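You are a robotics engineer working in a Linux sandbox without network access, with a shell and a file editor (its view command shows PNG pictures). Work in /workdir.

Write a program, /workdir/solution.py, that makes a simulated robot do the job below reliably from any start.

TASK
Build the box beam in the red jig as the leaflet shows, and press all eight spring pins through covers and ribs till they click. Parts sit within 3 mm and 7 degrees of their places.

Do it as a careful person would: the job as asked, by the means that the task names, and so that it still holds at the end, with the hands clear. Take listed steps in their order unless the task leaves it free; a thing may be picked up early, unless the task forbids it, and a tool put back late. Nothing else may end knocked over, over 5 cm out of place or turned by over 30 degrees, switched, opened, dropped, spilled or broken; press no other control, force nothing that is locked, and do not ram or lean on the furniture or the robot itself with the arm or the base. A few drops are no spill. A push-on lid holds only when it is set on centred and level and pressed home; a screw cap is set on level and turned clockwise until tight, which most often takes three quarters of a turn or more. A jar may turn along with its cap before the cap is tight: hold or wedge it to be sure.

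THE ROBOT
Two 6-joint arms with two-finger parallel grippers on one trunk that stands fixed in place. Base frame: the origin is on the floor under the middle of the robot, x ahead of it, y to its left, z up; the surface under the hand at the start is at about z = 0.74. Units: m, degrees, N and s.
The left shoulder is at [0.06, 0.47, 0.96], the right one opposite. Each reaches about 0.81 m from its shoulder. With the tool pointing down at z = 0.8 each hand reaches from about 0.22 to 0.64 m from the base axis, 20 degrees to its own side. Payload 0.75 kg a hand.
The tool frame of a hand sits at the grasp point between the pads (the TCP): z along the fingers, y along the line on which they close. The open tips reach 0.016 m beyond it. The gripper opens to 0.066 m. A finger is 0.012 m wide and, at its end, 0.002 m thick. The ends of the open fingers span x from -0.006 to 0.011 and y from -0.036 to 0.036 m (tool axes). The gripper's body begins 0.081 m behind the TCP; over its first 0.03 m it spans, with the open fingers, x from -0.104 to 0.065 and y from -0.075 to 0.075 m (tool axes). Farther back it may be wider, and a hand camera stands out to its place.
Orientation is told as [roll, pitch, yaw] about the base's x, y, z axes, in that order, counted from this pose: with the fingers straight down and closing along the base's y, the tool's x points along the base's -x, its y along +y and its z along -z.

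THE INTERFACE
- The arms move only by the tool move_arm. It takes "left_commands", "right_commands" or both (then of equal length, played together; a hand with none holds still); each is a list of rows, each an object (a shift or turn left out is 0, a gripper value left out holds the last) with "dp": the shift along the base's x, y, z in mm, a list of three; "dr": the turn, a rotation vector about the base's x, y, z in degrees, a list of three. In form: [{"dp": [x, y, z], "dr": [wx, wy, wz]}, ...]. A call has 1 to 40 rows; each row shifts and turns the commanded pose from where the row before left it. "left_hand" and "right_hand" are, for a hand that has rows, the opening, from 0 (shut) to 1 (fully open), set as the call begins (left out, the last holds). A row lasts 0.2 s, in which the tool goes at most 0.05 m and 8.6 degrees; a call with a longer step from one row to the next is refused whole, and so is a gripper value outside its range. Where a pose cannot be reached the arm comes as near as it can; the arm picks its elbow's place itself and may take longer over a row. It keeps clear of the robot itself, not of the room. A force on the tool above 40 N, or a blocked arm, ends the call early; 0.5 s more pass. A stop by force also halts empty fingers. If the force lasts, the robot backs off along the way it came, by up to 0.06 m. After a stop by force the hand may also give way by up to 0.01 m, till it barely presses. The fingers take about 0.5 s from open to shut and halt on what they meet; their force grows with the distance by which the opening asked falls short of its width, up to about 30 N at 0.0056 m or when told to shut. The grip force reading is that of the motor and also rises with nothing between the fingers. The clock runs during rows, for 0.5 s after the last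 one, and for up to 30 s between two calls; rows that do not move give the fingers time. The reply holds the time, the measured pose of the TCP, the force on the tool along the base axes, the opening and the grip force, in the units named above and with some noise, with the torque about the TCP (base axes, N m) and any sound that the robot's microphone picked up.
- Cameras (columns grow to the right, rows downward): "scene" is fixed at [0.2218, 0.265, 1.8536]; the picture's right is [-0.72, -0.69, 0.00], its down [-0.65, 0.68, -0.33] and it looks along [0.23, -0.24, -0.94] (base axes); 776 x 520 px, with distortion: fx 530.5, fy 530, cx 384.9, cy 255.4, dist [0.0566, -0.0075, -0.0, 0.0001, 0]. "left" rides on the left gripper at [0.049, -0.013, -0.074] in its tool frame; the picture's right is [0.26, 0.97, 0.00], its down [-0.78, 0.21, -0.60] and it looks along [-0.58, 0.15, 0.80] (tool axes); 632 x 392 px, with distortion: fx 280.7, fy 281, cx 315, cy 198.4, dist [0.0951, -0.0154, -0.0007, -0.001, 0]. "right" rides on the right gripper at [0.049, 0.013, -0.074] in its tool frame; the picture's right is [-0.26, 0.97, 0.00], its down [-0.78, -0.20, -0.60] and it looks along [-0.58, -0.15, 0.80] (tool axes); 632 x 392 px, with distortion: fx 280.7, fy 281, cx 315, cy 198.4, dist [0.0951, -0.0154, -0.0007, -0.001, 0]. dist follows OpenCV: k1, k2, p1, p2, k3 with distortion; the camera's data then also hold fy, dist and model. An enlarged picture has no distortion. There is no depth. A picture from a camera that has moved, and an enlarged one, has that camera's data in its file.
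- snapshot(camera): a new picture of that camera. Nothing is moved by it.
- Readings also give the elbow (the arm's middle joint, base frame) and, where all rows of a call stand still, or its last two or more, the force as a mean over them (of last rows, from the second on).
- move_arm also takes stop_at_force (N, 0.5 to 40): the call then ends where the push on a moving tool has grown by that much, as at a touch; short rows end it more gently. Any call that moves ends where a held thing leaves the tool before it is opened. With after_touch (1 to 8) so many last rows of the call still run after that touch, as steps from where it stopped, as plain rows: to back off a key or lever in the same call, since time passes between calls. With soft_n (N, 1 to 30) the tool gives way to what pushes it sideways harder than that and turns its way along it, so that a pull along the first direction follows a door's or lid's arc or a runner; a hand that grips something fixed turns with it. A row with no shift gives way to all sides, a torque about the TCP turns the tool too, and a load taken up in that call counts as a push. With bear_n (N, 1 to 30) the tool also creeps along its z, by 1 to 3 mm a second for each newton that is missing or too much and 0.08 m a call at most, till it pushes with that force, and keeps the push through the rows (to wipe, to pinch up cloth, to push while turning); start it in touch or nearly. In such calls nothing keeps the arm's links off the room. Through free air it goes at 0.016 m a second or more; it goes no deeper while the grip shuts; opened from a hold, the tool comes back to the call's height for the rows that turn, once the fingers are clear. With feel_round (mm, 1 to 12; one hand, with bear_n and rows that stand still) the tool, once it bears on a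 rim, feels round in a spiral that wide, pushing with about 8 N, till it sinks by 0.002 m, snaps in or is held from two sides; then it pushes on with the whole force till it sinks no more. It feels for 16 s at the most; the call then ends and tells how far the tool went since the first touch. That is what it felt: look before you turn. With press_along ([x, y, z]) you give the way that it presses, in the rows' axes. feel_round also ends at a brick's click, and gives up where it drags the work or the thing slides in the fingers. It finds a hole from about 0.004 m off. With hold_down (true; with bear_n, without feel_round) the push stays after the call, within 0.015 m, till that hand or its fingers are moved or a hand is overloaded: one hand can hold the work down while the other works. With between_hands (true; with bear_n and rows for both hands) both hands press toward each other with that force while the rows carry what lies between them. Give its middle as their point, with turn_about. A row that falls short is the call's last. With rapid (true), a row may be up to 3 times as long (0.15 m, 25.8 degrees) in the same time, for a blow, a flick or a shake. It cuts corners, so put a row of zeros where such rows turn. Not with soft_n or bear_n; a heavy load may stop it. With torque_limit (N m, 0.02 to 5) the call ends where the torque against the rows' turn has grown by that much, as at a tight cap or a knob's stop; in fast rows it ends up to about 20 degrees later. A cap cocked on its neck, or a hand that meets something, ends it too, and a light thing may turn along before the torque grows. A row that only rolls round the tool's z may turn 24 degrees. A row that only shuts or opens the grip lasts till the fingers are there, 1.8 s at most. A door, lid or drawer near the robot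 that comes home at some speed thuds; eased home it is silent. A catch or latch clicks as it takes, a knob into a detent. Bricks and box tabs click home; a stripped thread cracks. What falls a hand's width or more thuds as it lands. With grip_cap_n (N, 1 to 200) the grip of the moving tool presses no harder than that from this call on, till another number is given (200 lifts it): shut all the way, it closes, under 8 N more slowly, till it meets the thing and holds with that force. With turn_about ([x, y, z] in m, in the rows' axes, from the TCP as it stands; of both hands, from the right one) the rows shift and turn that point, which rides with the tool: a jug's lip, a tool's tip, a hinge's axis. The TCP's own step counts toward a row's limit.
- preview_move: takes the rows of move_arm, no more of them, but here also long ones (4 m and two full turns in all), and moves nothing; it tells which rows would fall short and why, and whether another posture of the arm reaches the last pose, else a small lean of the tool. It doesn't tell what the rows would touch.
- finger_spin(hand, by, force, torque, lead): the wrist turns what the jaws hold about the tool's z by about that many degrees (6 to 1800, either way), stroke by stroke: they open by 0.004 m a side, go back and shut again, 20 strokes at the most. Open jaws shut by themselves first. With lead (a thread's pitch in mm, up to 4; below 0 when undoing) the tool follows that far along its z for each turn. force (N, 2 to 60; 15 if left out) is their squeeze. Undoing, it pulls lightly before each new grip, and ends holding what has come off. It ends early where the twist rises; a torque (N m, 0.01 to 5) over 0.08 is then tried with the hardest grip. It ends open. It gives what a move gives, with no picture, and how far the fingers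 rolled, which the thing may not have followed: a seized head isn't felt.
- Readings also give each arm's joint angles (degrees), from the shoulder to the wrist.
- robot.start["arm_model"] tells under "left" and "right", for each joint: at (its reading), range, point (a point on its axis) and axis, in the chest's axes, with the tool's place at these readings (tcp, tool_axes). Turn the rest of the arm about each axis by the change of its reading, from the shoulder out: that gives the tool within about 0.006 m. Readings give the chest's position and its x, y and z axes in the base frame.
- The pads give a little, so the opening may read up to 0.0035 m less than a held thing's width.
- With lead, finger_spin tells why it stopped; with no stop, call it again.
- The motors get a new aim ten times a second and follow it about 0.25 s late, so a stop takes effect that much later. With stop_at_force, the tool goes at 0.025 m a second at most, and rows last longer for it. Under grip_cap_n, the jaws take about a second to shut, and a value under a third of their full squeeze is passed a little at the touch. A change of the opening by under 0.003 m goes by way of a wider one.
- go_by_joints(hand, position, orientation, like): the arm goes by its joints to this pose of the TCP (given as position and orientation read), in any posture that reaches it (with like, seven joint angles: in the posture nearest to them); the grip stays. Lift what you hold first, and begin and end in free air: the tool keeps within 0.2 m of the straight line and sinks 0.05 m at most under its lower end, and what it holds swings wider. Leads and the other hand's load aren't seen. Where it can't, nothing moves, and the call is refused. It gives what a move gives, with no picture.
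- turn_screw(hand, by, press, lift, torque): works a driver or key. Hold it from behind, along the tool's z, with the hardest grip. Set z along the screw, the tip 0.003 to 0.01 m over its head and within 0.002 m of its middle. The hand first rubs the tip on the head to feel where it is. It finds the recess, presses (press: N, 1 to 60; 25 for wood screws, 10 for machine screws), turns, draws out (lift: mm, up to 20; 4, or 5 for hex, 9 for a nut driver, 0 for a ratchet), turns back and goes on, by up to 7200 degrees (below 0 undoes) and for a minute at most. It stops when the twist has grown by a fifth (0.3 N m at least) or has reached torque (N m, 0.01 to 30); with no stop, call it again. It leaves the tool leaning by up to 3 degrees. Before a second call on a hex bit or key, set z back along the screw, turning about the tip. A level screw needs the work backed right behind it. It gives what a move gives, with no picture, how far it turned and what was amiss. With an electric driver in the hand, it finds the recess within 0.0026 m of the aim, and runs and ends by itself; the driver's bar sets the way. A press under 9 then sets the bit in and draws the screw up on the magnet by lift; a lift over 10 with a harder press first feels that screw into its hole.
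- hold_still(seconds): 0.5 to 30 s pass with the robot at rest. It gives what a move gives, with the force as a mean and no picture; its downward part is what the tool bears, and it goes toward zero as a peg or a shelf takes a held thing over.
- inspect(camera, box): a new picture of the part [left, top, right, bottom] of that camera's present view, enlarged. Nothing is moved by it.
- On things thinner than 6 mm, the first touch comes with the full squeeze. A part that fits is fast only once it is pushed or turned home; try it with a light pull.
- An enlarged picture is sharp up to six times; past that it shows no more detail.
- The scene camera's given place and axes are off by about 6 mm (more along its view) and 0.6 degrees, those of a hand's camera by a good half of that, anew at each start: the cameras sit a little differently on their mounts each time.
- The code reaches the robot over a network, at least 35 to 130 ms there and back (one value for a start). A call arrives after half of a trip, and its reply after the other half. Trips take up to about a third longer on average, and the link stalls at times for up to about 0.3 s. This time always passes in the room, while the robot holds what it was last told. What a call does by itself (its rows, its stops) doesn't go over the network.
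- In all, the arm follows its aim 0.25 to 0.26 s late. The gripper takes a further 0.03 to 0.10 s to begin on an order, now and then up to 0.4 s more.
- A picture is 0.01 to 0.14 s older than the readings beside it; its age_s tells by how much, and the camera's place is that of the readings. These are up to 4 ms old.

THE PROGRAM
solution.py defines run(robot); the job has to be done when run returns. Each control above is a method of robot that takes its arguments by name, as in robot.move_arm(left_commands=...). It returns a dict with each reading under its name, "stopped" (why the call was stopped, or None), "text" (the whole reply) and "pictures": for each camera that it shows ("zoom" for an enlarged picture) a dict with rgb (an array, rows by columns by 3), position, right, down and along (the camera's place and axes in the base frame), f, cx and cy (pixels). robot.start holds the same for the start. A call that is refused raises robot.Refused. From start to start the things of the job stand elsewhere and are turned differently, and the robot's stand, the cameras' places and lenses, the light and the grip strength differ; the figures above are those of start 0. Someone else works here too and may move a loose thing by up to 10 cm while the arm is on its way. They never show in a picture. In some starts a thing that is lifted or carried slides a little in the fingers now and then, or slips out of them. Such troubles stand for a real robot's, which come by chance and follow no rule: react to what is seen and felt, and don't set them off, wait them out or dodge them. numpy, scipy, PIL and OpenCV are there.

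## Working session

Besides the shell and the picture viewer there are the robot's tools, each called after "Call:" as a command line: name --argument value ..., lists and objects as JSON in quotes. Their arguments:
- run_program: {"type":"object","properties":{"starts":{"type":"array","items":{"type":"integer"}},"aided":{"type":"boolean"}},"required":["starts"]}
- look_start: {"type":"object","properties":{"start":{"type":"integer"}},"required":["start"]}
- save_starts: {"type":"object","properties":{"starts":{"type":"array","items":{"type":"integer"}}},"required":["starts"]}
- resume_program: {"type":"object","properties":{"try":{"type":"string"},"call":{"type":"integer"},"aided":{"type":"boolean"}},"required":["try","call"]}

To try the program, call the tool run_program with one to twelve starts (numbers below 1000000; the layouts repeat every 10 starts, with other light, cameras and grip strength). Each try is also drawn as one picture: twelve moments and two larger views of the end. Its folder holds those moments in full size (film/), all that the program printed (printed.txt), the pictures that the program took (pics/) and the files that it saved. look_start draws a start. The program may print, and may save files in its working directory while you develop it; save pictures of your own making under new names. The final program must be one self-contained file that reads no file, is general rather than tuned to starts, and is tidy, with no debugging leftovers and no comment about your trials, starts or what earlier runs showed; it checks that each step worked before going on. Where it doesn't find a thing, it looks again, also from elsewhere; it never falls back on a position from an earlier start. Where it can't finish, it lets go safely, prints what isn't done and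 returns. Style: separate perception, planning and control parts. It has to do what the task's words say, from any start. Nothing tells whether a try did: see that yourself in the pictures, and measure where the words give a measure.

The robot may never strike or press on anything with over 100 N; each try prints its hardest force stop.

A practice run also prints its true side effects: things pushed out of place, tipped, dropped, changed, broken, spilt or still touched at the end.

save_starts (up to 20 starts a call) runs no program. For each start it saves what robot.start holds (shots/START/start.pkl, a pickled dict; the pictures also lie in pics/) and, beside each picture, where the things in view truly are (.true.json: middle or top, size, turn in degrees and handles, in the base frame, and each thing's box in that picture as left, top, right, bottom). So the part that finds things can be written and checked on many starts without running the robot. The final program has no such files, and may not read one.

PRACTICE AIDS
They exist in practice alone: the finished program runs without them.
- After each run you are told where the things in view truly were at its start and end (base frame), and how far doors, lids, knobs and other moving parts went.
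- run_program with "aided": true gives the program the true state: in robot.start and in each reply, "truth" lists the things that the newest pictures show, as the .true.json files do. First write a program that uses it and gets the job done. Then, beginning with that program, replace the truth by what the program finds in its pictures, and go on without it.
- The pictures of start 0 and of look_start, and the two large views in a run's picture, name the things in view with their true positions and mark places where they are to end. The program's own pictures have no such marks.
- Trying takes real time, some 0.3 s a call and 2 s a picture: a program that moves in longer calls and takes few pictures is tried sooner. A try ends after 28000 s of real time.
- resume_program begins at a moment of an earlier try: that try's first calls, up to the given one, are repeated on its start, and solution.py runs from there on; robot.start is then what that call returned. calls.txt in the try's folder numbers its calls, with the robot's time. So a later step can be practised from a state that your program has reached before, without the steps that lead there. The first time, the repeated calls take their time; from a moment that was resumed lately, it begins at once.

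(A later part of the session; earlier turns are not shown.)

```bash
cd /workdir && cat src/e_planning.py | head -420
```

```text
# ======================================================================================
# PLANNING: room for the hand, grasps, and ways from a part's place to its goal
# ======================================================================================

FULL_OPENING, EMPTY_WIDTH = 66.0, 0.45
PLATFORM = box_shape((-200, -620, 700), (190, 620, 835))
FREE_HEIGHT = TABLE + 100
HOVER = 35.0


@functools.lru_cache(maxsize=None)
def hand_shape(opening, side):
    """The room that a hand takes, in the tool's frame; all but the fingers have some to spare."""
    shape, half = Shape(), opening / 2
    sections = [(16, -3, 8, 0, 2.2), (-34, -19, 19, 3, 21), (-45, -22, 27, 3, 23), (-76, -27, 27, 3, 26)]
    for sign in (1, -1):
        rings = [[(x, sign * (half + y), z) for x, y in rectangle(*sides)] for z, *sides in sections]
        shape.solids += [np.vstack(rings[:2]), np.vstack(rings[1:])]
    camera = -13 if side == "left" else 13
    for low, high in (((-32, -78, -110), (27, 78, -73)), ((-118, -28, -143), (-55, 28, -87)),
                      ((20, camera - 17, -100), (68, camera + 17, -66)), ((-58, -36, -235), (40, 36, -106))):
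        shape.solid(rectangle(low[0], high[0], low[1], high[1]), 2, low[2], high[2])
    return shape


def depth_in(planes, points):
    """The least distance of the points from the convex solids; below zero inside."""
    if not len(planes) or not len(points):
        return np.inf
    return float((planes[..., :3] @ points.T.astype(np.float32) + planes[..., 3:]).max(1).min())


class Room:
    """What a hand may run into above the table: some shapes, each a (shape, pose)."""

    def __init__(self, things):
        self.things = [(shape, at, inverse(at), carry(at, shape.corners())) for shape, at in things]
        self.low = np.array([corners.min(0) for *_, corners in self.things]).reshape(-1, 3)
        self.high = np.array([corners.max(0) for *_, corners in self.things]).reshape(-1, 3)

    def clearance(self, shape, at, enough=8.0):
        """How far a shape stays from everything, up to enough."""
        solids = [carry(at, solid) for solid in shape.solids]
        corners, back = np.vstack(solids), inverse(at)
        low, high = (np.array([extreme(solid, 0) for solid in solids]) for extreme in (np.min, np.max))
        meets = ((low[:, None] < self.high + enough) & (high[:, None] > self.low - enough)).all(2)
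        least = enough
        for index in np.flatnonzero(meets.any(0)):
            other, there, from_there, _ = self.things[index]
            least = min(least, depth_in(other.planes(), carry(from_there, corners)),
                        depth_in(shape.planes()[meets[:, index]], carry(back @ there, other.ridges())))
        return least


def raised(model, tool, points, height):
    """The tool lifted till these points of it are at that height, and drawn in as far as the reach asks."""
    tool = shifted(tool, max(height - carry(tool, points)[:, 2].min(), 0) * Z)
    inward = -model.outward(tool)
    for _ in range(40):
        if model.joints(tool)[2] > model.linkage.crook + 19:
            break
        tool = shifted(tool, 4 * inward)
    return tool


def stand_off(model, tool, carried, room, back=40.0):
    """The tool drawn back along its fingers, and lifted till all that it carries is clear: a place to look from."""
    tool = shifted(tool, -back * tool[:3, 2])
    for _ in range(20):
        tool = raised(model, shifted(tool, 5 * Z), np.zeros((1, 3)), 0)
        if all(room.clearance(shape, tool @ at, 15) >= 15 for shape, at in carried):
            break
    return tool


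def straight(model, start, end, near):
    steps = int(np.linalg.norm(gap(start, end)) / 30) + 1
    return [model.joints(nudged(start, gap(start, end) * k / steps), near) for k in range(1, steps + 1)]


def plan_path(model, q, goal, carried, room):
    """Joint angles that lead to the goal: straight if it is near, else over the things. Carried: the (shape, pose) on the tool."""
    points = np.vstack([carry(at, shape.corners()) for shape, at in carried])
    start, end = model.tool(q), model.joints(goal)
    if np.linalg.norm(gap(start, goal)) < 100 and np.abs(end - q).max() < 30:
        path = straight(model, start, goal, q)
        if all(room.clearance(shape, model.tool(step) @ at, 12) >= 12 for step in path for shape, at in carried):
            return path
    trials = []
    for height, draw in itertools.product((0, 30, 70, 130), (0, 60, 140)):
        ups = [raised(model, tool, points, FREE_HEIGHT + height) for tool in (start, goal)]
        ins = [shifted(up, draw * unit((model.linkage.shoulder - up[:3, 3]) * [1, 1, 0])) for up in ups]
        first, last = model.joints(ins[0], q), model.joints(ins[1], end)
        between = [model.tool(step) for step in np.linspace(first, last, int(np.abs(last - first).max() / 12) + 3)]
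        least = min(min(carry(tool, points)[:, 2].min() - FREE_HEIGHT + 20 for tool in between),
                    min(room.clearance(shape, tool @ at, 25) - 15 for tool in between[1:-1] for shape, at in carried))
        path = straight(model, start, ups[0], q) + [first, last, model.joints(ups[1], end)]
        trials.append((least, path + straight(model, ups[1], goal, end)))
        if least > 9:
            break
    return max(trials, key=lambda trial: trial[0])[1]


def paced(path, top=38.0, gain=9.0):
    """Samples of a path of joint angles, one a row, that gather speed gently and slow down for corners; then a rest."""
    legs = np.diff(path, axis=0) * [10, 10, 9, 5, 5, 5]
    lengths = np.linalg.norm(legs, axis=1) + 1e-6
    marks, real = np.r_[0, np.cumsum(lengths)], np.flatnonzero(lengths > 0.5)
    bends = np.linalg.norm(np.diff(legs[real] / lengths[real, None], axis=0), axis=1)
    corners, limits = np.r_[0, marks[real[1:]], marks[-1]], gain / np.r_[2, np.maximum(bends, gain / top), 2]
    along, speed = [0.0], 0.0
    while along[-1] < marks[-1]:
        speed = min(top, speed + gain, np.sqrt(limits ** 2 + 2 * gain * np.abs(corners - along[-1] - speed / 2)).min())
        along.append(along[-1] + speed)
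    along = np.r_[along[1:], along[-1]] * marks[-1] / along[-1]
    return np.column_stack([np.interp(along, marks, angles) for angles in path.T])


def viewpoint(model, target, distance, tilt, swing, roll, high=0.0):
    """A tool pose whose camera faces the target, or has it high in its picture, over the fingers.

    The tool tilts away from the shoulder, is swung aside, and is rolled.
    """
    away = target - model.linkage.shoulder
    rotation = about_z(np.degrees(np.arctan2(away[1], away[0])) + swing) @ about_y(-tilt) @ POINTING_DOWN @ about_z(roll)
    camera = pose(rotation=rotation) @ inverse(model.fingers)
    tool = pose(target - distance * unit(camera[:3, 2] - high * camera[:3, 1]) - camera[:3, 3], rotation)
    return raised(model, tool, hand_shape(FULL_OPENING, model.side).corners(), FREE_HEIGHT)


def best_view(model, target, distances, room, dislike):
    """The easiest free tool pose whose camera faces the target. Dislike gives a cost for the direction of the sight."""
    choices = []
    for distance, tilt, swing, roll in itertools.product(distances, range(0, 76, 15), range(-40, 41, 20), (-150, 150, 0)):
        tool = viewpoint(model, target, distance, tilt, swing, roll, 0.3)
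        camera = tool @ inverse(model.fingers)
        sight = target - camera[:3, 3]
        if angle_between(sight, camera[:3, 2] - 0.3 * camera[:3, 1]) < 12 and sight[2] < -0.3 * distance:
            cost = model.strain(model.joints(tool)) + np.linalg.norm(sight) / 200 + dislike(unit(sight))
            choices.append((cost, len(choices), tool))
    hand = hand_shape(FULL_OPENING, model.side)
    return next((tool for cost, _, tool in sorted(choices) if cost < 9 and room.clearance(hand, tool, 40) >= 40), None)


class Grasp:
    """A pinch of a part: the tool's pose in the part's frame, the pinched point and the width between the pads.

    A grasp that isn't fine only serves to move the part to another place on the table.
    """

    def __init__(self, tool, point, width, cost=0.0, fine=True):
        self.tool, self.point, self.width, self.cost, self.fine = tool, np.array(point, float), width, cost, fine

    def matches(self, width):
        return max(self.width - 4, EMPTY_WIDTH) < width < self.width + 3


TILTS = (0, 15, -15, 25, -25, 32, -32, 37, -37, 42, -42, 47, -47, 52, -52, 58, -58)


def fan(points, closing, up, width, floor, fine=True):
    """Pinches at some (point, cost), from above and tilted about the closing line, with the camera on either side.

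    The fingers pass the point as far as they can while their lowest corner sinks no more than floor below it.
    """
    grasps = []
    for (point, cost), tilt, flip in itertools.product(points, TILTS, (1, -1)):
        toward, slope = -turn(tilt * closing) @ up, np.radians(abs(tilt))
        across = np.cross(flip * closing, toward)
        depth = min((floor - 5.5 * np.sin(slope)) / np.cos(slope), 8.0)
        tool = pose(point + (depth - 16) * toward - 2.5 * across, np.c_[across, flip * closing, toward])
        grasps.append(Grasp(tool, point, width, cost, fine))
    return grasps


def side_on(grasps):
    """Adds a cost to those pinches in which the hand's camera would look along the part's z axis."""
    for grasp in grasps:
        grasp.cost += 1.5 * unit(carry(grasp.tool, (49, 0, -74)) - grasp.point)[2] ** 4
    return grasps


GRASPS = {
    CHANNEL: fan([((x, 0, 30), (x / 10) ** 2) for x in (0, 10, -10, 18, -18)], Y, Z, 54, 12),
    RIB: fan([((0, y, 34), (y / 14) ** 2) for y in (0, 8, -8, 15, -15)], X, Z, 18, 9)
    + fan([((-8, 0, 34), 3)], Y, Z, 60, 9, fine=False),
    BAFFLE: fan([((0, y, z), (y / 25) ** 2 + (z < 55) * 0.2) for y in (0, 10, -10, 19, -19) for z in (57, 46)], X, Z, 2, 8),
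    COVER: fan([((x, 0, 11), (x / 28) ** 2) for x in (0, 15, -15, 30, -30, 45, -45)], Y, Z, 15, 7),
    PIN: side_on(fan([((0, 0, 29), 0), ((0, 0, 32), 0.5), ((0, 0, 23), 0.3)], Y, -X, 12, 5.4))
    + fan([((0, 0, 22.5), 5)], Z, -X, 45, 4.4, fine=False),
}
SPARES = (20, 12, 7)
SKEWS = {RIB: (15, 30), COVER: (12, 24, 36, 46), PIN: (12, 24, 36, 48, 58)}


class Reach:
    """What each grasp of a part costs one arm at each of some poses. Crowding is looked into only when asked.

    With skews there is one pose, and the hand comes turned about the upright by each of these angles;
    the closing fingers then turn the part square.
    """

    def __init__(self, model, kind, grasps, poses, room, spares, rise=HOVER, skews=(0,), held=False):
        self.model, self.kind, self.grasps, self.room, self.spares, self.held = model, kind, grasps, room, spares, held
        self.poses, self.skews = np.repeat(poses, len(skews), 0), np.tile(skews, len(poses))
        self.tools = self.poses[:, None] @ np.array([grasp.tool for grasp in grasps])
        pivots = carry(poses[0], [grasp.point for grasp in grasps])
        for place in np.flatnonzero(self.skews):
            self.tools[place] = [pose(pivot, about_z(self.skews[place])) @ shifted(tool, -pivot)
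                                 for pivot, tool in zip(pivots, self.tools[place])]
        lifted = self.tools.copy()
        lifted[..., 2, 3] += rise
        self.cost = (model.strain(model.joints(self.tools)) + model.strain(model.joints(lifted))) / 2
        self.cost += ((self.skews != 0) + (self.skews / 22) ** 2)[:, None]
        self.cost += (np.maximum(np.degrees(np.arccos(-self.tools[..., 2, 2].clip(-1, 1))) - 52, 0) / 8) ** 2
        corners = hand_shape(grasps[0].width, model.side).corners()
        self.cost[(self.tools[..., 2, :3] @ corners.T).min(-1) + self.tools[..., 2, 3] < TABLE - 2 - 3 * held] = np.inf
        self.own = np.array([grasp.cost for grasp in grasps])
        self.openings = {}

    def only_fine(self):
        return np.where([grasp.fine for grasp in self.grasps], 0, np.inf)

    def check(self, place, index):
        """Adds the cost of crowding and picks the opening; tells whether that had been done before."""
        if (place, index) in self.openings:
            return True
        own, tool, choices = Room([(self.kind.shape, self.poses[place])] * (not self.held)), self.tools[place, index], []
        for rank, spare in enumerate(self.spares if not self.skews[place] else (26, 38, 54)):
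            opening = min(self.grasps[index].width + spare, FULL_OPENING)
            hand, least = hand_shape(opening, self.model.side), 5.0
            for rise in (0, 10, 24):
                least = min(least, self.room.clearance(hand, shifted(tool, rise * Z), 5.0))
                if least < 0.2 or own.clearance(hand, shifted(tool, rise * Z), 3.0) < (1.7 if self.skews[place] else 0.8):
                    break
            else:
                choices.append((0.3 * rank + ((5 - least) / 3) ** 2, opening))
                if least >= 5:
                    break
        if choices and self.skews[place]:
            squared = tool @ inverse(self.grasps[index].tool)
            choices = choices if self.room.clearance(self.kind.shape, squared, 1.0) > 0 else []
        crowding, self.openings[place, index] = min(choices, default=(np.inf, None))
        self.cost[place, index] += crowding
        return False

    def check_best(self, index):
        return self.check(self.cost[:, index].argmin(), index)

    def easiest(self, limit=np.inf):
        """The cheapest grasp that has room, and its cost; that is infinite if none stays under the limit."""
        while True:
            total = self.cost.min(0) + self.own
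            index = total.argmin()
            if not total[index] < limit:
                return index, np.inf
            if self.check_best(index):
                return index, total[index]


def takings(models, kind, at, room, failures=0):
    """For each arm, the ways to take a part up from where it lies. Each failure brings other ways to the fore."""
    skews = [0] + [sign * skew for skew in SKEWS.get(kind, ()) for sign in (1, -1)]
    sources = [Reach(model, kind, GRASPS[kind], [at], room, SPARES, skews=skews) for model in models]
    for source in sources * (failures > 1):
        source.cost += 3 * np.random.default_rng(failures).random(len(source.grasps))
    for source in sources * (kind is CHANNEL):
        loads = [source.model.linkage.loads(q, kind.weight)[1] for q in source.model.joints(source.tools[0])]
        source.cost += (np.maximum(np.array(loads) + 0.6 - SHOULDER_STRENGTH, 0) / 0.6) ** 2
    return sources


def taking_cost(models, kind, at, room, limit=np.inf):
    return min(source.easiest(limit)[1] for source in takings(models, kind, at, room))


class Move:
    """One carry of a part: who takes it and how, and where it goes: to its goal, onto the table, or to the other hand."""

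    def __init__(self, cost, source, index, destination, final=False, taker=None):
        place = source.cost[:, index].argmin()
        self.cost, self.side, self.grasp = cost, source.model.side, source.grasps[index]
        self.skew, self.taking_cost = source.skews[place], source.cost[place, index]
        self.approach = inverse(source.poses[place]) @ source.tools[place, index]
        self.opening, self.destination, self.final, self.taker = source.openings[place, index], destination, final, taker

    def rank(self):
        return self.cost - 2.5 * self.final

    def still_fits(self, model, kind, at, room):
        """Whether the grasp is about as good with the part in this pose; the opening is picked anew."""
        reach = Reach(model, kind, [self.grasp], [at], room, SPARES, skews=(self.skew,))
        reach.check(0, 0)
        self.opening = reach.openings[0, 0]
        return reach.cost[0, 0] < self.taking_cost + 2.5


def direct_move(source, goal):
    while True:
        total = source.cost.min(0) + goal.cost.min(0) + source.own + source.only_fine()
        total += np.where(source.skews[source.cost.argmin(0)] != 0, 3, 0)
        index = total.argmin()
        if not np.isfinite(total[index]):
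            return None
        if source.check_best(index) and goal.check_best(index):
            return Move(total[index], source, index, goal.poses[goal.cost[:, index].argmin()], final=True)


def staged_move(source, put, take, goal, spot_costs, limit):
    """Sets the part down where an arm can take it again in a grasp that suits the goal."""
    while True:
        taking, ending = source.cost.min(0) + source.own / 2, goal.cost.min(0) + goal.own + goal.only_fine()
        first, second = taking + put.cost, take.cost + ending
        total = first.min(1) + second.min(1) + spot_costs
        spot = total.argmin()
        if not total[spot] < limit:
            return None
        one, two = first[spot].argmin(), second[spot].argmin()
        if source.check_best(one) and goal.check_best(two) and put.check(spot, one) and take.check(spot, two):
            return Move(total[spot], source, one, put.poses[spot])


def handed_move(source, give, take, goal, limit):
    """Holds the part out so that the other hand can take it in a grasp that suits the goal."""
    meeting = np.full((len(give.grasps), len(take.grasps)), np.inf)
    for giving, taking in zip(give.cost, take.cost):
        meeting = np.minimum(meeting, giving[:, None] + taking)
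    meeting[give.tools[0, :, :3, 2] @ take.tools[0, :, :3, 2].T > 0.3] = np.inf
    tried = set()
    while True:
        total = meeting + (source.cost.min(0) + source.own / 2)[:, None] + goal.cost.min(0) + goal.own + goal.only_fine()
        one, two = np.unravel_index(total.argmin(), total.shape)
        if not total[one, two] < limit:
            return None
        if not (source.check_best(one) and goal.check_best(two)):
            continue
        spot = (give.cost[:, one] + take.cost[:, two]).argmin()
        opening = min(take.grasps[two].width + 16, FULL_OPENING)
        if (one, two) in tried:
            taking = Reach(take.model, take.kind, [take.grasps[two]], [take.poses[spot]], take.room, (16,))
            taking.openings[0, 0] = opening
            return Move(total[one, two], source, one, give.poses[spot], taker=Move(0, taking, 0, None))
        giver = Room([(hand_shape(min(give.grasps[one].width + 16, FULL_OPENING), give.model.side), give.tools[spot, one])])
        hand = hand_shape(opening, take.model.side)
        least = min(giver.clearance(hand, shifted(take.tools[spot, two], rise * Z), 12) for rise in (0, 15, -15, 35, -35))
        meeting[one, two] += ((12 - least) / 6) ** 2 if least > 5 else np.inf
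        tried.add((one, two))


def pressing_move(models, at, room):
    """The best pinch of a standing pin's plunger in which the fingers' lowest corners bear on its collar."""
    collar, grasps, moves = PIN_COLLAR * Z, [], []
    for grasp in fan([(collar, 0)], Y, Z, 7, 0)[2:]:
        corner = min(([x, 0, 16] for x in (-2.5, 7.5)), key=lambda corner: grasp.tool[2, :3] @ corner)
        tool = shifted(grasp.tool, collar - carry(grasp.tool, corner))
        grasps.append(Grasp(tool, collar, 7, (angle_between(tool[:3, 2], -Z) / 40) ** 2))
    for model in models:
        reach = Reach(model, PIN, grasps, [at @ level_pose((0, 0, 0), yaw) for yaw in range(0, 180, 12)], room, (14, 9), 15, held=True)
        index, cost = reach.easiest()
        if np.isfinite(cost):
            moves.append(Move(cost, reach, index, at))
            moves[-1].approach = inverse(at) @ reach.tools[reach.cost[:, index].argmin(), index]
    return min(moves, key=Move.rank, default=None)


class Push:
    """A push with shut fingers: the tool's pose at its beginning, its way, and where the part should end."""

    def __init__(self, side, approach, way, outcome):
        self.side, self.approach, self.way, self.outcome = side, approach, way, outcome


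def pushed(kind, at, contact, way):
    """Where a part slides if a fingertip that touches it at a point goes a level way."""
    inertia = (np.ptp(kind.shape.corners(), axis=0) ** 2).sum() / 16
    contact = carry(inverse(at), contact)
    for step in [way / 6] * 6:
        middle = kind.middle(at)
        lever = (carry(at, contact) - middle) * [1, 1, 0]
        slide = (inertia * step + lever * (lever @ step)) / (inertia + lever @ lever)
        at = pose(middle + slide, turn(np.degrees(np.cross(lever, slide) / inertia))) @ shifted(at, -middle)
    return at


def pushing_tool(model, kind, at, room, contact, way):
    """A pose of the shut hand beside a point of a part, from which it can go that way; None if there is none."""
    hand, own, away = hand_shape(0, model.side), Room([(kind.shape, at)]), contact - model.linkage.shoulder
    tools = []
    for tilt, swing, roll in itertools.product((0, 20, 32, 39, 44, 49, 54), range(-45, 46, 15), (0, 90, -90, 150, -150)):
        rotation = about_z(np.degrees(np.arctan2(away[1], away[0])) + swing) @ about_y(-tilt) @ POINTING_DOWN @ about_z(roll)
        tips = hand.solids[0][:4] @ rotation.T
        tools.append(pose(contact - tips.mean(0) * [1, 1, 0] - tips[:, 2].min() * Z, rotation))
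    costs = sum(model.strain(model.joints(np.array([shifted(tool, by) for tool in tools])))
                for by in (-10 * unit(way), way, HOVER * Z)) / 3
    for tool in [tools[k] for k in np.argsort(costs)[:60] if costs[k] < 9]:
        if carry(tool, hand.corners())[:, 2].min() > TABLE and room.clearance(hand, shifted(tool, way), 2) >= 1.5:
            for start in (shifted(tool, -back * unit(way)) for back in (7, 11, 16)):
                if all(place.clearance(hand, shifted(start, rise * Z), 2) >= 1.5 for rise in (0, 10, 24) for place in (own, room)):
                    return start
    return None


def freeing_push(models, kind, at, room, table_edge, tried=0):
    """A push that leaves a part where it can be taken well. After some have been tried, others are chosen."""
    corners = carry(at, kind.shape.corners())
    outline = np.insert(cv2.convexHull(corners[:, :2].astype(np.float32))[:, 0], 2, corners[:, 2].min() + 1.5, axis=1)
    contacts, options = [], []
    for a, b in zip(outline, np.roll(outline, -1, 0)):
        for contact in np.linspace(a, b, int(np.linalg.norm(b - a) / 14) + 3)[1:-1]:
            if all(np.linalg.norm(contact - other) > 0.13 * np.ptp(outline, axis=0).max() for other, _ in contacts):
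                contacts.append((contact, unit(np.cross(Z, b - a))))
    for (contact, inward), swing, length in itertools.product(contacts, (0, 28, -28), (10, 20, 35)):
        way = length * about_z(swing) @ inward
        outcome = pushed(kind, at, contact, way)
        free = room.clearance(kind.shape, outcome, 20)
        if free > 1 and kind.middle(outcome)[0] > table_edge + 40 and angle_between(at[:3, 2] + at[:3, 0], outcome[:3, 2] + outcome[:3, 0]) < 60:
            ease = min((source.cost + source.own).min() for source in takings(models, kind, outcome, room))
            options.append((ease - free / 6 + length / 30 + abs(swing) / 40, len(options), contact, way, outcome))
```

```bash
cd /workdir && sed -n 420,530p src/e_planning.py; cat src/f_arm.py
```

```text
            options.append((ease - free / 6 + length / 30 + abs(swing) / 40, len(options), contact, way, outcome))
    pushes = []
    for _, _, contact, way, outcome in [option for option in sorted(options) if np.isfinite(option[0])][:40]:
        for model in models:
            start = pushing_tool(model, kind, at, room, contact, way)
            if start is not None:
                push = Push(model.side, inverse(at) @ start, way + 8 * unit(way), outcome)
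                pushes.append((min(taking_cost(models, kind, outcome, room, 8), 8), len(pushes), push))
                break
        if len(pushes) >= 8 + tried:
            break
    return sorted(pushes)[tried % len(pushes)][2] if pushes else None


def table_spots(kind, room, table_edge):
    """Poses in which a part can be set down on free table, and a cost for being near other things."""
    radius = np.linalg.norm(carry(kind.rests[0], kind.shape.corners())[:, :2], axis=1).max()
    places = np.array([(x, y) for x in np.arange(table_edge + radius + 15, 520, 22) for y in range(-396, 397, 22)])
    free = np.full(len(places), 200.0)
    for shape, _, _, corners in room.things:
        if shape is not PLATFORM:
            outline = cv2.convexHull(corners[:, :2].astype(np.float32))
            free = np.minimum(free, [-cv2.pointPolygonTest(outline, tuple(place), True) for place in places])
    costs = (np.maximum(radius + 45 - free, 0) / 30) ** 2 + (places[:, 0] < table_edge + radius + 30) * 0.2
    chosen = []
    for k in np.argsort(costs + np.abs(places[:, 1]) / 300):
        if free[k] > 0.7 * radius + 12 and all(np.linalg.norm(places[k] - places[j]) > 30 for j in chosen):
            chosen.append(k)
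    spots = [(level_pose((*places[k], TABLE), yaw) @ kind.rests[0], costs[k], free[k] > radius + 10)
             for k in chosen[:36] for yaw in range(0, 360 // len(kind.twins), 18)]
    spots = [(at, cost) for at, cost, roomy in spots if roomy or room.clearance(kind.shape, at, 10) >= 10]
    return [at for at, _ in spots], np.array([cost for _, cost in spots])


def dropping_tool(model, kind, room, table_edge):
    """The hand pointing down, with its fingertips just over the freest part of the table that it reaches with ease."""
    poses, costs = table_spots(kind, room, table_edge)
    tools = [pose(np.r_[at[:2, 3], TABLE + 17], about_z(yaw_of(at)) @ POINTING_DOWN) for at in poses]
    return tools[np.argmin(costs + model.strain(model.joints(np.array([shifted(tool, 40 * Z) for tool in tools]))))]


def stands_in_hole(at, home):
    return np.linalg.norm((at - home)[:2, 3]) < 3 and at[2, 3] - home[2, 3] < 11 and angle_between(at[:3, 2], Z) < 12


class Goal:
    """A part's place in the beam: the poses that fill it, and how far above them the part first meets the rest."""

    def __init__(self, kind, in_channel, rise):
        self.kind, self.in_channel, self.rise = kind, in_channel, rise

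    def filled(self, channel):
        return self.kind.shape, channel @ self.in_channel

    def poses(self, channel):
        turns = [level_pose((0, 0, 0), yaw) for yaw in range(0, 360, 12)] if self.kind is PIN else self.kind.twins
        return [channel @ self.in_channel @ twin for twin in turns]


class Planner:
    """Finds the first carry of the cheapest way that takes a part to its goal.

    If other goals come first, the part is laid ready for the time when their parts are in the room too.
    """

    def __init__(self, models, goal, earlier_goals, channel, shapes, table_edge):
        self.models, self.goal, self.kind, self.table_edge = models, goal, goal.kind, table_edge
        self.room, self.later_room = Room(shapes), Room(shapes + [other.filled(channel) for other in earlier_goals])
        self.poses, self.due = goal.poses(channel), not earlier_goals
        self.ends = [self.end(model, GRASPS[self.kind]) for model in models]

    def end(self, model, grasps, held=False):
        return Reach(model, self.kind, grasps, self.poses, self.later_room, (4,), self.goal.rise + 12, held=held)

    def from_table(self, at, failures):
        sources = takings(self.models, self.kind, at, self.room, failures)
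        return self.best(sources, list(filter(None, map(direct_move, sources, self.ends))) if self.due else [])

    def from_hand(self, model, grasp):
        source = Reach(model, self.kind, [grasp], self.poses[:1], self.room, (4,), held=True)
        source.cost[:], source.openings[0, 0] = 0, None
        move = self.due and direct_move(source, self.end(model, [grasp], held=True))
        return move if move and move.cost < 8 else self.best([source], [move] if move else [])

    def best(self, sources, moves):
        def limit():
            return min([move.rank() for move in moves], default=60)

        if limit() > 0.3:
            if self.kind is BAFFLE:
                poses = [pose((x, y, 890), about_z(yaw)) for x in (330, 400) for y in (-60, 0, 60) for yaw in range(0, 360, 30)]
                room, later_room = Room([]), Room([])
            else:
                room, later_room = self.room, self.later_room
                poses, costs = table_spots(self.kind, later_room, self.table_edge)
            ends = [(Reach(end.model, self.kind, end.grasps, poses, later_room, (20,)), end)
                    for end in self.ends if poses and np.isfinite(end.cost).any()]
            for source in sources:
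                if not (ends and np.isfinite(source.cost).any()):
                    continue
                put = Reach(source.model, self.kind, source.grasps, poses, room, (20,), held=source.held)
                for take, end in ends:
                    if self.kind is not BAFFLE:
                        moves += filter(None, [staged_move(source, put, take, end, costs, limit())])
                    elif take.model is not source.model:
                        moves += filter(None, [handed_move(source, put, take, end, limit())])
        return min(moves, key=Move.rank, default=None)

# ======================================================================================
# CONTROL: the arms
# ======================================================================================


class Slack:
    """How far each joint trails its aim: a sag by gravity, and a play by friction. Learnt on the way."""

    def __init__(self):
        sag_per_load = [0, -0.217, -0.25, -0.4, -0.45, 0]
        play = [0.16, 0.35, 0.25, 0.12, 0.22, 0.12]
        play_per_load = [0, 0.095, 0.06, 0, 0, 0]
        self.terms = np.column_stack([sag_per_load, play, play_per_load, np.zeros(6), np.zeros(6)])
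        self.doubts = np.array([np.diag([b, 0.15, d, 0.2, 0.05]) ** 2
                                for b, d in zip([0, .04, .08, .3, .3, 0], [0, .03, .05, .1, .1, 0])])

    @staticmethod
    def _features(load, sense):
        return np.column_stack([load, sense, sense * np.abs(load), np.ones(6), sense])

    def lag(self, load, sense):
        return (self.terms * self._features(load, sense)).sum(1)

    def forget(self, distance):
        """Far from where they were learnt, the local terms count for less."""
        self.doubts[:, 3, 3] += min(distance / 200, 1) * 0.15 ** 2 + 0.01 ** 2
        self.doubts[:, 4, 4] += min(distance / 200, 1) * 0.05 ** 2 + 0.01 ** 2

    def learn(self, load, sense, lag, slid, noise):
        """A joint that slid shows its lag; one that stuck shows only that the lag is no smaller."""
        features = self._features(load, sense)
        surprise = lag - self.lag(load, sense)
        for joint in np.flatnonzero(slid | (surprise * sense > 0)):
            lever = self.doubts[joint] @ features[joint]
            gain = lever / (lever @ features[joint] + noise ** 2)
            self.terms[joint] += gain * surprise[joint]
            self.doubts[joint] -= np.outer(gain, lever)


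class Setback(Exception):
    """A step did not work out; the message says what was seen or felt."""


class Arm:
    """Moves one arm to true poses, making up for its errors, its sag and its play."""

    def __init__(self, robot, side):
        self.robot, self.side = robot, side
        self.model, self.slack = ArmModel(robot.start, side), Slack()
        self.linkage = self.model.linkage
        self.take(robot.start)
        self.command, self.aim, self.astray = self.read, self.q, True
        self.opening, self.load, self.parked, self.sounds = FULL_OPENING, None, False, []

    @property
    def tool(self):
        return self.model.tool(self.q)

    @property
    def width(self):
        return 1000 * float(self.reading("grip_width"))

    def holds_something(self):
        return self.width > EMPTY_WIDTH

    def reading(self, name):
        return np.array(self.reply[f"{self.side}_{name}"], float)

    @property
    def payload(self):
        return self.load.kind.weight if self.load else 0.0

    def loads(self, q):
        return self.linkage.loads(q, self.payload)

    def call(self, control, **arguments):
        """Calls one of the robot's controls, and notes what was heard."""
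        try:
            reply = getattr(self.robot, control)(**arguments)
        except self.robot.Refused as refusal:
            self.command, self.aim, self.astray = self.read, self.q, True
            raise Setback(f"{control} was refused: {refusal}") from refusal
        self.sounds += re.findall(r"\w+", " ".join(re.findall(r"heard:(.*)", reply["text"])))
        return reply

    def take(self, reply):
        self.reply, self.read = reply, read_pose(reply, self.side)
        self.q = self.linkage.blend(self.reading("joint angles")[USED_JOINTS], self.read)

    def look(self, box=None):
        """A picture of the hand's camera, placed by the arm's model, in which the fingers count as a screen."""
        reply = self.call("snapshot", camera=self.side) if box is None else self.call("inspect", camera=self.side, box=box)
        picture = reply["pictures"][self.side if box is None else "zoom"]
        self.read = told_camera(picture) @ self.model.told_fingers
        self.q = self.linkage.blend(self.q, self.read)
        view = View(picture, self.model.camera(self.q))
        view.screens = [(fingers_shape(self.width), self.tool)]
        return view

    def anchor(self):
        """Gives the robot an absolute command near the present pose, so that the commanded pose is known."""
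        wanted = self.linkage.tool(self.q + self.slack.lag(self.loads(self.q), np.zeros(6)))
        place = wanted[:3, 3].round()
        angles = Rotation.from_matrix(wanted[:3, :3] @ POINTING_DOWN).as_euler("xyz", degrees=True).round()
        self.take(self.call("go_by_joints", hand=self.side, position=(place / 1000).tolist(), orientation=angles.tolist(),
                            like=np.insert(self.q, 2, 0).round(1).tolist()))
        self.command = pose(place, Rotation.from_euler("xyz", angles, degrees=True).as_matrix() @ POINTING_DOWN)
        self.aim, self.astray = self.linkage.solve(self.command), False

    def send(self, commands, opening=None, **options):
        """Sends the commanded pose through these poses. The robot rounds each row's shift to tenths."""
        rows = []
        for command in commands:
            whole = gap(self.command, command)
            parts = int(max(np.linalg.norm(whole[:3]) / 48, np.linalg.norm(whole[3:]) / 8.3)) + 1
            for _ in range(parts):
                rows.append(np.r_[(whole[:3] / parts).round(1), (whole[3:] / parts).round(2)])
                self.command = nudged(self.command, rows[-1])
        if opening is not None and opening != self.opening:
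            self.opening, options[f"{self.side}_hand"] = opening, min(opening / FULL_OPENING, 1.0)
        self.aim, self.parked, before = self.linkage.solve(self.command), False, self.read
        for first in range(0, len(rows), 40):
            listed = [{"dp": row[:3].tolist(), "dr": row[3:].tolist()} for row in rows[first:first + 40]]
            self.take(self.call("move_arm", **{f"{self.side}_commands": listed}, **options))
            trouble = self.reply["stopped"] or ("out of reach" if "out of reach" in self.reply["text"] else None)
            if trouble:
                self.command, self.aim, self.astray = self.read, self.q, True
                raise Setback(f"the {self.side} arm's move ended early: {trouble}")
        self.slack.forget(np.linalg.norm(gap(before, self.read) * [1, 1, 1, 3, 3, 3]))

    def grip(self, opening, **options):
        self.send([self.command], opening, **options)

    def carried(self, opening=None):
        """The hand and its load, each a (shape, pose in the tool's frame)."""
        hand = [(hand_shape(max(self.width, opening or 0) // 4 * 4 + 4, self.side), np.eye(4))]
        return hand + [(self.load.kind.shape, self.load.in_hand)] if self.load else hand

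    def travel(self, goal, room, opening=None):
        """Goes over the things to a tool pose."""
        if self.astray:
            self.anchor()
        self.sweep(plan_path(self.model, self.q, goal, self.carried(opening), room), opening=opening)

    def glide(self, *tools, **options):
        """Goes through tool poses along straight lines."""
        if np.linalg.norm(gap(tools[-1], self.model.tool(self.model.joints(tools[-1])))) > 3:
            raise Setback(f"the {self.side} arm doesn't reach there")
        legs = zip((self.tool,) + tools, tools)
        self.sweep([q for start, end in legs for q in straight(self.model, start, end, self.q)], **options)

    def miss(self, goal, point):
        """The way from a point of the tool to where it would be in the goal pose."""
        return carry(goal, point) - carry(self.tool, point)

    def height(self, goal, point):
        return -self.miss(goal, point)[2]

    def step_to(self, goal, point, height, free=True):
        """A fine step down, which takes a point of the tool to a height over its place in the goal pose."""
        shift = self.miss(goal, point) + height * Z
        shift[:2] *= 0.8 * (np.linalg.norm(shift[:2]) > 0.3)
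        self.nudge(shift, free)

    def lower(self, goal, point, heights, leeway, complaint):
        """Goes down by way of some heights over the goal pose, and complains if the tool stays behind."""
        for height in heights:
            self.step_to(goal, point, height, free=False)
            if self.height(goal, point) > height + leeway:
                raise Setback(f"{complaint}, {self.height(goal, point):.0f} mm short")

    def line_up(self, goal, point, height, within):
        """Comes down till a point of the tool is at a height over its place in the goal pose, and in line with it."""
        for _ in range(4):
            self.glide(shifted(goal, (height + 18) * Z), shifted(goal, (height + 9) * Z))
            self.step_to(goal, point, height + 4)
            self.step_to(goal, point, height)
            if np.linalg.norm(self.miss(goal, point)[:2]) < within:
                break

    def press(self, force):
        """Pushes down with about this force (N), by aims that give each joint its share of it."""
        sinking = np.linalg.solve(self.linkage.jacobian(self.q), np.r_[-Z, 0, 0, 0])
        sense = np.clip(sinking / 0.04, -1, 1) * (force > 0)
        aim = self.q + self.slack.lag(self.linkage.loads(self.q, self.payload - force), sense)
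        self.send([self.linkage.tool(step) for step in np.linspace(self.aim, aim, 4)[1:]])

    def park(self, room):
        """Swings the arm out to its side, clear of the work and of the scene camera's view."""
        if not self.parked:
            outward = 1 if self.side == "left" else -1
            self.travel(pose(self.linkage.shoulder + (70, 250 * outward, 60), about_z(75 * outward) @ POINTING_DOWN), room)
            self.parked = True

    def sweep(self, path, free=True, **options):
        """Takes the joints through the path's angles, to within a millimetre or two at the tool."""
        begin = passed = self.q
        aims, sense = [self.aim], np.zeros(6)
        for q in self.model.spare_shoulder(self.q, path, self.payload):
            moving = np.abs(q - passed) > 0.03
            turned = moving & (np.sign(q - passed) != sense)
            sense, begin = np.where(turned, np.sign(q - passed), sense), np.where(turned, passed, begin)
            if turned.any():
                aims.append(np.where(moving, passed + self.slack.lag(self.loads(passed), sense), aims[-1]))
            aims.append(np.where(moving, q + self.slack.lag(self.loads(q), sense), aims[-1]))
            passed = np.where(moving, q, passed)
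        self.send([self.linkage.tool(aim) for aim in paced(np.clip(aims, *self.linkage.limits.T))], **options)
        if free:
            self.slack.learn(self.loads(self.q), sense, self.aim - self.q, (self.q - begin) * sense > 0.2, 0.2)

    def nudge(self, shift, free=True, **options):
        """Shifts the tool finely. The command isn't turned, since small turns make the wrist jitter."""
        shift = self.linkage.tool(self.model.joints(shifted(self.tool, shift)))[:3, 3] - self.linkage.tool(self.q)[:3, 3]
        length = np.linalg.norm(shift)
        parts = [1 - rest / length for rest in (22, 12, 6, 2.2) if rest < length - 1.5] + [1]
        q, aim, command, commands, sense = self.q, self.aim, self.command, [], np.zeros(6)
        begin, start = self.q, self.linkage.tool(self.q)[:3, 3]
        for part in parts:
            load = self.loads(q)
            upper = np.maximum(self.slack.lag(load, np.ones(6)), aim - q)
            lower = np.minimum(self.slack.lag(load, -np.ones(6)), aim - q)
            moves, steers = self.linkage.jacobian(q)[:3], np.linalg.inv(self.linkage.jacobian(aim))[:, :3]
            wanted = start + part * shift - self.linkage.tool(q)[:3, 3]
            step = wanted.copy()
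            for _ in range(40):
                lag = aim + steers @ step - q
                step += 0.6 * (wanted - moves @ (lag - np.clip(lag, lower, upper)))
                step = wanted + np.clip(step - wanted, [-5, -5, -22], [5, 5, 22])
            if part == 1 and np.linalg.norm(step) < 2:
                commands.append(shifted(command, step + 2.2 * Z))
            command = shifted(command, step)
            commands.append(command)
            aim = self.linkage.solve(command)
            slid = aim - q - np.clip(aim - q, lower, upper)
            turned = (np.abs(slid) > 0.01) & (np.sign(slid) != sense)
            sense, begin = np.where(turned, np.sign(slid), sense), np.where(turned, q, begin)
            q = q + slid
        self.send(commands, **options)
        if free:
            sense = np.where(np.abs(self.q - begin) > 0.1, np.sign(self.q - begin), sense)
            self.slack.learn(self.loads(self.q), sense, self.aim - self.q, (self.q - begin) * sense > 0.1, 0.06)
```

```bash
cd /workdir && cat src/g_cell.py src/i_job.py
```

```text
# ======================================================================================
# CONTROL: what is known of the table, and how the robot looks for it
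# ======================================================================================

SURVEYED = np.array([200, -680]), np.array([900, 680])
SEARCHED = [np.array([x, side * y, TABLE]) for side in (-1, 1) for x, y in ((400, 110), (650, 110), (720, 350), (560, 520), (400, 350))]


class Thing:
    """A thing on the bench. It is loose on the table, held, set in the beam, perched on the beam, fixed, or lost."""

    def __init__(self, kind, at, state="loose"):
        self.kind, self.at, self.state = kind, at, state
        self.in_hand, self.grasp, self.failures = None, None, 0

    def lies(self):
        return self.state not in ("held", "lost")

    def held_grasp(self):
        return Grasp(inverse(self.in_hand), self.grasp.point, self.grasp.width, 0, self.grasp.fine)

    def slip_doubt(self, tool, slide, swing, side):
        """Doubt about a held part, which may slide and swing between the pads, but only a little across them."""
        lever = -(tool @ self.in_hand)[:3, :3] @ self.grasp.point
        return doubt((slide, side / 3 + 0.1, slide), (side, swing, side), tool, lever)


class Bench:
    """The two arms, the cameras, and the things that they have found."""

    def __init__(self, robot):
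        self.robot = robot
        self.arms = [Arm(robot, "left"), Arm(robot, "right")]
        self.things, self.table_edge, self.refuted = [], 290.0, []
        self.scene = View(robot.start["pictures"]["scene"])

    def of(self, kind, *states):
        """The things of a kind, or of any if it is None, that are in one of the states, or in any if none is named."""
        return [thing for thing in self.things if kind in (None, thing.kind) and thing.state in (states or (thing.state,))]

    def shapes(self, *left_out):
        return [(thing.kind.shape, thing.at) for thing in self.things if thing not in left_out and thing.lies()]

    def obstacles(self, *left_out):
        return self.shapes(*left_out) + [(PLATFORM, np.eye(4))]

    def room(self, *left_out):
        return Room(self.obstacles(*left_out))

    def other(self, arm):
        return self.arms[arm is self.arms[0]]

    def room_for(self, arm):
        other = self.other(arm)
        return Room(self.obstacles() + [(shape, other.tool @ at) for shape, at in other.carried()])

    def park(self, *arms):
        for arm in arms:
            arm.park(self.room_for(arm))

    def summon(self, side):
        """The arm of that side, once the other is out of its way."""
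        arm = self.arms[side == "right"]
        self.park(self.other(arm))
        return arm

    def look_at(self, target, slope, earlier_views=()):
        """A hand's picture of a place from about that many degrees above the table, and from a new side if it can be."""
        sights = [unit(target - view.camera[:3, 3]) for view in earlier_views]

        def dislike(sight):
            return ((90 - angle_between(sight, -Z) - slope) / 20) ** 2 + sum(max(4 - angle_between(sight, s) / 10, 0) for s in sights)

        for arm in sorted(self.arms, key=lambda arm: np.linalg.norm(target - arm.linkage.shoulder) + 250 * arm.parked):
            tool = best_view(arm.model, target, (170, 230, 310), self.room(), dislike)
            if tool is not None:
                self.summon(arm.side).travel(tool, self.room(), FULL_OPENING)
                return arm.look()
        return None

    def recognise(self, view, thing):
        """Takes the pose of a thing that lies about from a hand's picture; tells whether it was there."""
        kind, screens = thing.kind, self.shapes(thing)
        guesses = [thing.at]
        if thing.state == "perched":
            fit = likeliest_fit([view], kind, thing.at, [doubt(1, 1.5), doubt(3, 6)], screens)
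        else:
            if kind is PIN:
                guesses.append(lay_pin(view.camera[:3, 3], thing.at @ pose((0, 0, 51), turn(180 * X)), screens))
            elif kind is RIB:
                guesses.append(nudged(thing.at, np.r_[0, 0, 0, 180 * Z]))
            fit = max((fit_shape([view], kind.shape, guess, resting_doubt(kind, guess, 4, 7), screens) for guess in guesses),
                      key=lambda fit: fit.merit)
        if fit.shows(kind):
            thing.at = kind.tidy(fit.at)
        return fit.shows(kind)

    def seen_place(self, view, place):
        """Where a pose in the beam lies for this picture's arm, going by the jig and by what is built."""
        marks = [thing for thing in self.of(JIG) + self.of(None, "set") if thing.kind is not PIN]
        screens = [(thing.kind.shape, thing.at) for thing in self.of(None, "held", "loose", "perched") + self.of(PIN, "set")]
        beam = joined([(thing.kind.shape, inverse(place) @ thing.at) for thing in marks])
        fit = fit_shape([view], beam, place, doubt(1.5, 0.3), screens)
        return fit.at if fit.shows(JIG) else place

    def true_up(self, view, place):
        """The view, with its camera moved so that the beam round that place is seen where it is."""
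        view.camera = place @ inverse(self.seen_place(view, place)) @ view.camera
        return view

    def scene_views(self, low, high):
        """Enlarged pictures of the scene camera that cover a patch of the table."""
        grid = np.stack(np.meshgrid(*(np.arange(a, b, 20.0) for a, b in zip(low, high)), [TABLE]), -1).reshape(-1, 3)
        pixels = self.scene.project(grid)
        pixels = pixels[self.scene.shows(pixels)]
        distance = np.linalg.norm(np.median(grid, axis=0) - self.scene.camera[:3, 3])
        size = self.scene.size * min(0.8 * self.scene.f / distance, 1.0)
        views = []
        while len(pixels):
            corner = np.clip(pixels[pixels[:, 0].argmin()] - 20, 0, None)
            corner[1] = pixels[pixels[:, 0] < corner[0] + size[0] - 20, 1].min() - 20
            corner = np.clip(corner, 0, self.scene.size - size)
            box = np.r_[corner, corner + size].astype(int).tolist()
            views.append(View(self.robot.inspect(camera="scene", box=box)["pictures"]["zoom"], self.scene.camera))
            inner = np.where(corner > 0, corner + 8, -1), np.where(corner + size < self.scene.size - 1, corner + size - 8, 1e4)
            pixels = pixels[~((pixels > inner[0]) & (pixels < inner[1])).all(1)]
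        return views

    def calibrate(self, jig):
        """Each hand looks at the jig and at its own fingers from several sides. Gives the jig's true pose."""
        calibration = Calibration([arm.model for arm in self.arms], jig)
        for arm in self.arms:
            outward = 1 if arm.side == "left" else -1
            for tilt, swing, roll, opening in ((5, 0, 0, 66), (25, -40, -60, 50), (35, 0, -140, 66),
                                               (45, 25, 120, 36), (20, 45, 70, 66), (30, -35, 160, 50)):
                target = calibration.jig()[:3, 3] + 50 * outward * Y
                tool = viewpoint(arm.model, target, 230, tilt, outward * swing, outward * roll)
                arm.travel(tool, self.room(), opening)
                view = arm.look()
                camera, view.camera, view.screens = view.camera, np.eye(4), []
                fit = fit_shape([view], fingers_shape(arm.width), arm.model.told_fingers, doubt(4.5, 0.35))
                if fit.support > 0.5:
                    calibration.see_fingers(arm.model, fit)
                view.camera, view.screens = arm.model.camera(arm.q), [(fingers_shape(arm.width), arm.tool)]
                fit = fit_shape([view], JIG.shape, calibration.jig(), calibration.expected_doubt(arm.model, arm.q), tries=10)
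                if fit.support > 0.5:
                    calibration.see_jig(arm.model, arm.q, inverse(view.camera) @ fit.at, fit.spread)
            self.park(arm)
        return calibration.jig()

    def take_stock(self):
        """Finds the jig, calibrates arms and scene camera on it, and finds everything else."""
        self.park(*self.arms)
        views = self.scene_views(*SURVEYED)
        top = top_view(views, *SURVEYED, 0.8)
        masks = colour_masks(top)
        self.add_leaflet(top, masks)
        fits = find_resting(top, masks["red"] & ~self.covered(top), JIG)
        if not fits:
            raise Setback("the jig is not to be seen")
        seen = fit_shape([top], JIG.shape, fits[0].at, doubt((8, 8, 12), (0.1, 0.1, 1))).at
        jig = self.calibrate(fits[0].at)
        self.scene.camera = shifted(self.scene.camera, (TABLE - seen[2, 3]) * Z)
        self.scene.camera = jig @ inverse(level_pose((*seen[:2, 3], TABLE), yaw_of(seen))) @ self.scene.camera
        for view in views:
            view.camera = self.scene.camera
        self.things = []
        self.first_survey(top_view(views, *SURVEYED, 0.8), jig)
        self.search()

    def add_leaflet(self, top, masks):
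        leaflet = find_leaflet(top, masks)
        if leaflet is not None:
            self.things.append(Thing(LEAFLET, leaflet, "fixed"))

    def covered(self, view, *kinds):
        """The pixels that known things of these kinds take up; with none named, all but the jig, which others may lie on."""
        taken = np.zeros(view.seen.shape, bool)
        for thing in self.things:
            if (thing.kind in kinds if kinds else thing.kind is not JIG) and thing.lies():
                rim = 1 if thing.state == "loose" else 7
                taken |= cv2.dilate(silhouette(view, thing.kind.shape, thing.at), np.ones((rim, rim))) > 0
        return taken

    def first_survey(self, top, jig):
        masks = colour_masks(top)
        self.table_edge = find_table_edge(top)
        self.add_leaflet(top, masks)
        self.things.append(Thing(JIG, jig, "fixed"))
        for fit in find_resting(top, masks["white"] & ~self.covered(top), PIN_STAND)[:1]:
            self.things.append(Thing(PIN_STAND, fit.at, "fixed"))
        for fit in find_resting(top, masks["plain"] & ~self.covered(top), FULL_RACK)[:1]:
            self.things += [Thing(RACK, fit.at, "fixed")] + [Thing(BAFFLE, fit.at @ slot) for slot in RACK_SLOTS]
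        for kind in (CHANNEL, RIB, BAFFLE, COVER, PIN):
            self.things += [Thing(kind, np.eye(4), "lost") for _ in range(kind.count - len(self.of(kind)))]
        self.find_lost(top, masks)

    def find_lost(self, view, masks, refuted=()):
        """Gives the lost things the places at which the picture shows things of their kind, but for refuted ones."""
        for kind in (CHANNEL, RIB, BAFFLE, COVER, PIN):
            for rests in (kind.rests[:1], kind.rests[1:]):
                if not (rests and self.of(kind, "lost")):
                    continue
                mask = masks[kind.colour] & ~(self.covered(view, LEAFLET, PIN) if kind is PIN else self.covered(view))
                for fit in find_resting(view, mask, kind, rests, self.shapes()):
                    lost = self.of(kind, "lost")
                    taken = [at for other, at in refuted if other is kind] + [thing.at for thing in self.of(kind) if thing.lies()]
                    if lost and fit.merit > (0.38 if kind is PIN else 0.52) and not any(kind.overlap(fit.at, at) for at in taken):
                        thing = min(lost, key=lambda thing: np.linalg.norm(kind.middle(thing.at) - kind.middle(fit.at)))
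                        thing.at, thing.state = kind.tidy(fit.at), "loose"

    def survey(self):
        """Finds the loose things anew, but for the baffles, which stand nearly edge-on to the scene camera."""
        self.park(*self.arms)
        top = top_view(self.scene_views(*SURVEYED), *SURVEYED, 0.8)
        for thing in self.of(None, "loose"):
            if thing.kind is not BAFFLE:
                thing.state = "lost"
        self.find_lost(top, colour_masks(top), self.refuted)
        self.search()

    def search(self):
        """Looks for the lost things with the hands' cameras: where they were last seen, then all over the table."""
        traces = [thing.kind.middle(thing.at) for thing in self.of(None, "lost") if thing.at[2, 3] > TABLE - 10]
        for place in traces + SEARCHED:
            if not self.of(None, "lost"):
                return
            view = self.look_at(np.r_[place[:2], TABLE], 70)
            if view is None:
                continue
            for thing in self.of(BAFFLE, "lost"):
                if thing.at[2, 3] < TABLE + 10 and self.recognise(view, thing):
                    thing.state = "loose"
            top = top_view([view], place[:2] - 200, place[:2] + 200, 0.8)
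            top.screens = view.screens
            top.seen &= cv2.dilate(silhouette(top, *view.screens[0]), np.ones((15, 15))) == 0
            self.find_lost(top, colour_masks(top))


# ======================================================================================
# THE JOB
# ======================================================================================

GOALS = ([Goal(CHANNEL, np.eye(4), 13)]
         + [Goal(RIB, level_pose((x, 0, 2), yaw), 44) for x, yaw in ((33, 0), (95, 180), (-33, 180), (-95, 0))]
         + [Goal(BAFFLE, pose((x, 0, 2)), 44) for x in (128, 0, -128)]
         + [Goal(COVER, pose((x, 0, 40)), 28) for x in (64, -64)]
         + [Goal(PIN, pose((half * x, y, 30.3)), 11.7) for half in (1, -1) for y in (-16.5, 16.5) for x in (94, 34)])
STEPS_PER_GOAL = 40


class Job:
    """Fills the goals in the leaflet's order. Each step is chosen afresh from what is known of the bench."""

    def __init__(self, robot):
        self.bench = Bench(robot)
        self.hands, self.models = Hands(self.bench), [arm.model for arm in self.bench.arms]
        self.at_hand = None

    def open_goals(self):
        return GOALS[len(self.bench.of(None, "set")):]

    def channel(self):
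        """The channel's pose in the jig, which leaves it a little play."""
        seat = shifted(self.bench.of(JIG)[0].at, 10 * Z)
        for placed in self.bench.of(CHANNEL, "set"):
            at = max((placed.at @ twin for twin in CHANNEL.twins), key=lambda at: at[:3, 0] @ seat[:3, 0])
            return nudged(seat, np.clip(gap(seat, at), -CHANNEL_PLAY, CHANNEL_PLAY))
        return seat

    def goals_before(self, thing):
        return list(itertools.takewhile(lambda goal: goal.kind is not thing.kind, self.open_goals()))

    def planner(self, thing):
        earlier = self.goals_before(thing)
        return Planner(self.models, self.open_goals()[len(earlier)], earlier, self.channel(),
                       self.bench.obstacles(thing), self.bench.table_edge)

    def must_move(self, thing):
        """Whether a part whose turn hasn't come is in the way, or would be hard to get at once the beam has grown."""
        bench, channel = self.bench, self.channel()
        shape, at = self.open_goals()[0].filled(channel)
        if thing.state == "perched" or Room([(thing.kind.shape, thing.at)]).clearance(shape, at, 2) < 2:
            return True
        built = [(other.kind.shape, other.at) for other in bench.of(None, "fixed", "set")]
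        later = Room(built + [goal.filled(channel) for goal in self.goals_before(thing)])
        if thing.kind is BAFFLE or thing.failures > 5 or taking_cost(self.models, thing.kind, thing.at, later, 5) < 5:
            return False
        later_cost = min(taking_cost(self.models, thing.kind, thing.at, later), 20)
        return taking_cost(self.models, thing.kind, thing.at, bench.room(thing), later_cost - 2) < later_cost - 2

    def take(self, things):
        """Picks up the easiest of these parts. If none can be taken, or all have failed often, one is pushed free."""
        moves = [(self.planner(thing).from_table(thing.at, thing.failures), thing) for thing in things]
        move, self.at_hand = min(moves, key=lambda pair: pair[0].rank() + 2 * pair[1].failures if pair[0] else 99 + pair[1].failures)
        thing = self.at_hand
        if thing.state == "loose" and (move is None or thing.failures % 4 == 3):
            push = freeing_push(self.models, thing.kind, thing.at, self.bench.room(thing), self.bench.table_edge, thing.failures)
            if push:
                thing.failures += 1
                return self.hands.push(thing, push)
        if move is None:
            raise Setback(f"no hand gets at the {thing.kind.name}")
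        self.hands.pick_up(thing, move)

    def deliver(self, arm):
        """Takes a held part to its goal, to the other hand, or to a better place on the table."""
        thing = self.at_hand = arm.load
        planner = self.planner(thing)
        move = planner.from_hand(arm.model, thing.held_grasp())
        if move is None:
            self.hands.discard(arm)
            self.bench.survey()
        elif move.final:
            self.hands.build_in(arm, planner.goal, move.destination)
        elif move.taker:
            self.hands.hand_over(arm, move)
        else:
            self.hands.set_down(arm, move.destination)

    def advance(self):
        """Takes the next step toward the first open goal."""
        bench, goal = self.bench, self.open_goals()[0]
        home = goal.poses(self.channel())[0]
        for arm in bench.arms:
            if arm.load:
                return self.deliver(arm)
        for thing in bench.of(PIN, "perched"):
            if goal.kind is PIN and stands_in_hole(thing.at, home) and thing.failures % 4 < 3:
                self.at_hand = thing
                return self.hands.press_home(thing, home)
        for thing in bench.of(None, "perched", "loose"):
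            if thing.kind is not goal.kind and self.must_move(thing):
                return self.take([thing])
        things = bench.of(goal.kind, "perched") or bench.of(goal.kind, "loose")
        if not things:
            raise Setback(f"no {goal.kind.name} is to be seen")
        self.take(things)

    def recover(self):
        """After a setback: gets the hands clear, and looks over the table again unless a part is still held."""
        if self.at_hand:
            self.at_hand.failures += 1
        for arm in self.bench.arms:
            if not arm.parked:
                self.hands.back_off(arm)
        if not self.bench.of(None, "held"):
            self.bench.survey()

    def fill(self, goal):
        """Works at a goal; tells whether it got filled."""
        step = self.advance
        for _ in range(STEPS_PER_GOAL):
            try:
                step()
                step = self.advance
            except Setback as setback:
                print(setback)
                step = self.recover
            if goal not in self.open_goals():
                return True
        return False

    def leave(self):
        """Lays down whatever is held, and takes the hands away."""
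        for arm in self.bench.arms:
            if arm.load:
                self.hands.back_off(arm)
            if arm.load:
                self.hands.discard(arm)
        self.bench.park(*self.bench.arms)


def run(robot):
    job = Job(robot)
    try:
        job.bench.take_stock()
        for goal in GOALS:
            if not job.fill(goal):
                break
        job.leave()
    except Setback as setback:
        print(setback)
    missing = [goal.kind.name for goal in job.open_goals()]
    print("Not done: " + ", ".join(missing) if missing else "The beam is built and all eight pins are home.")
```

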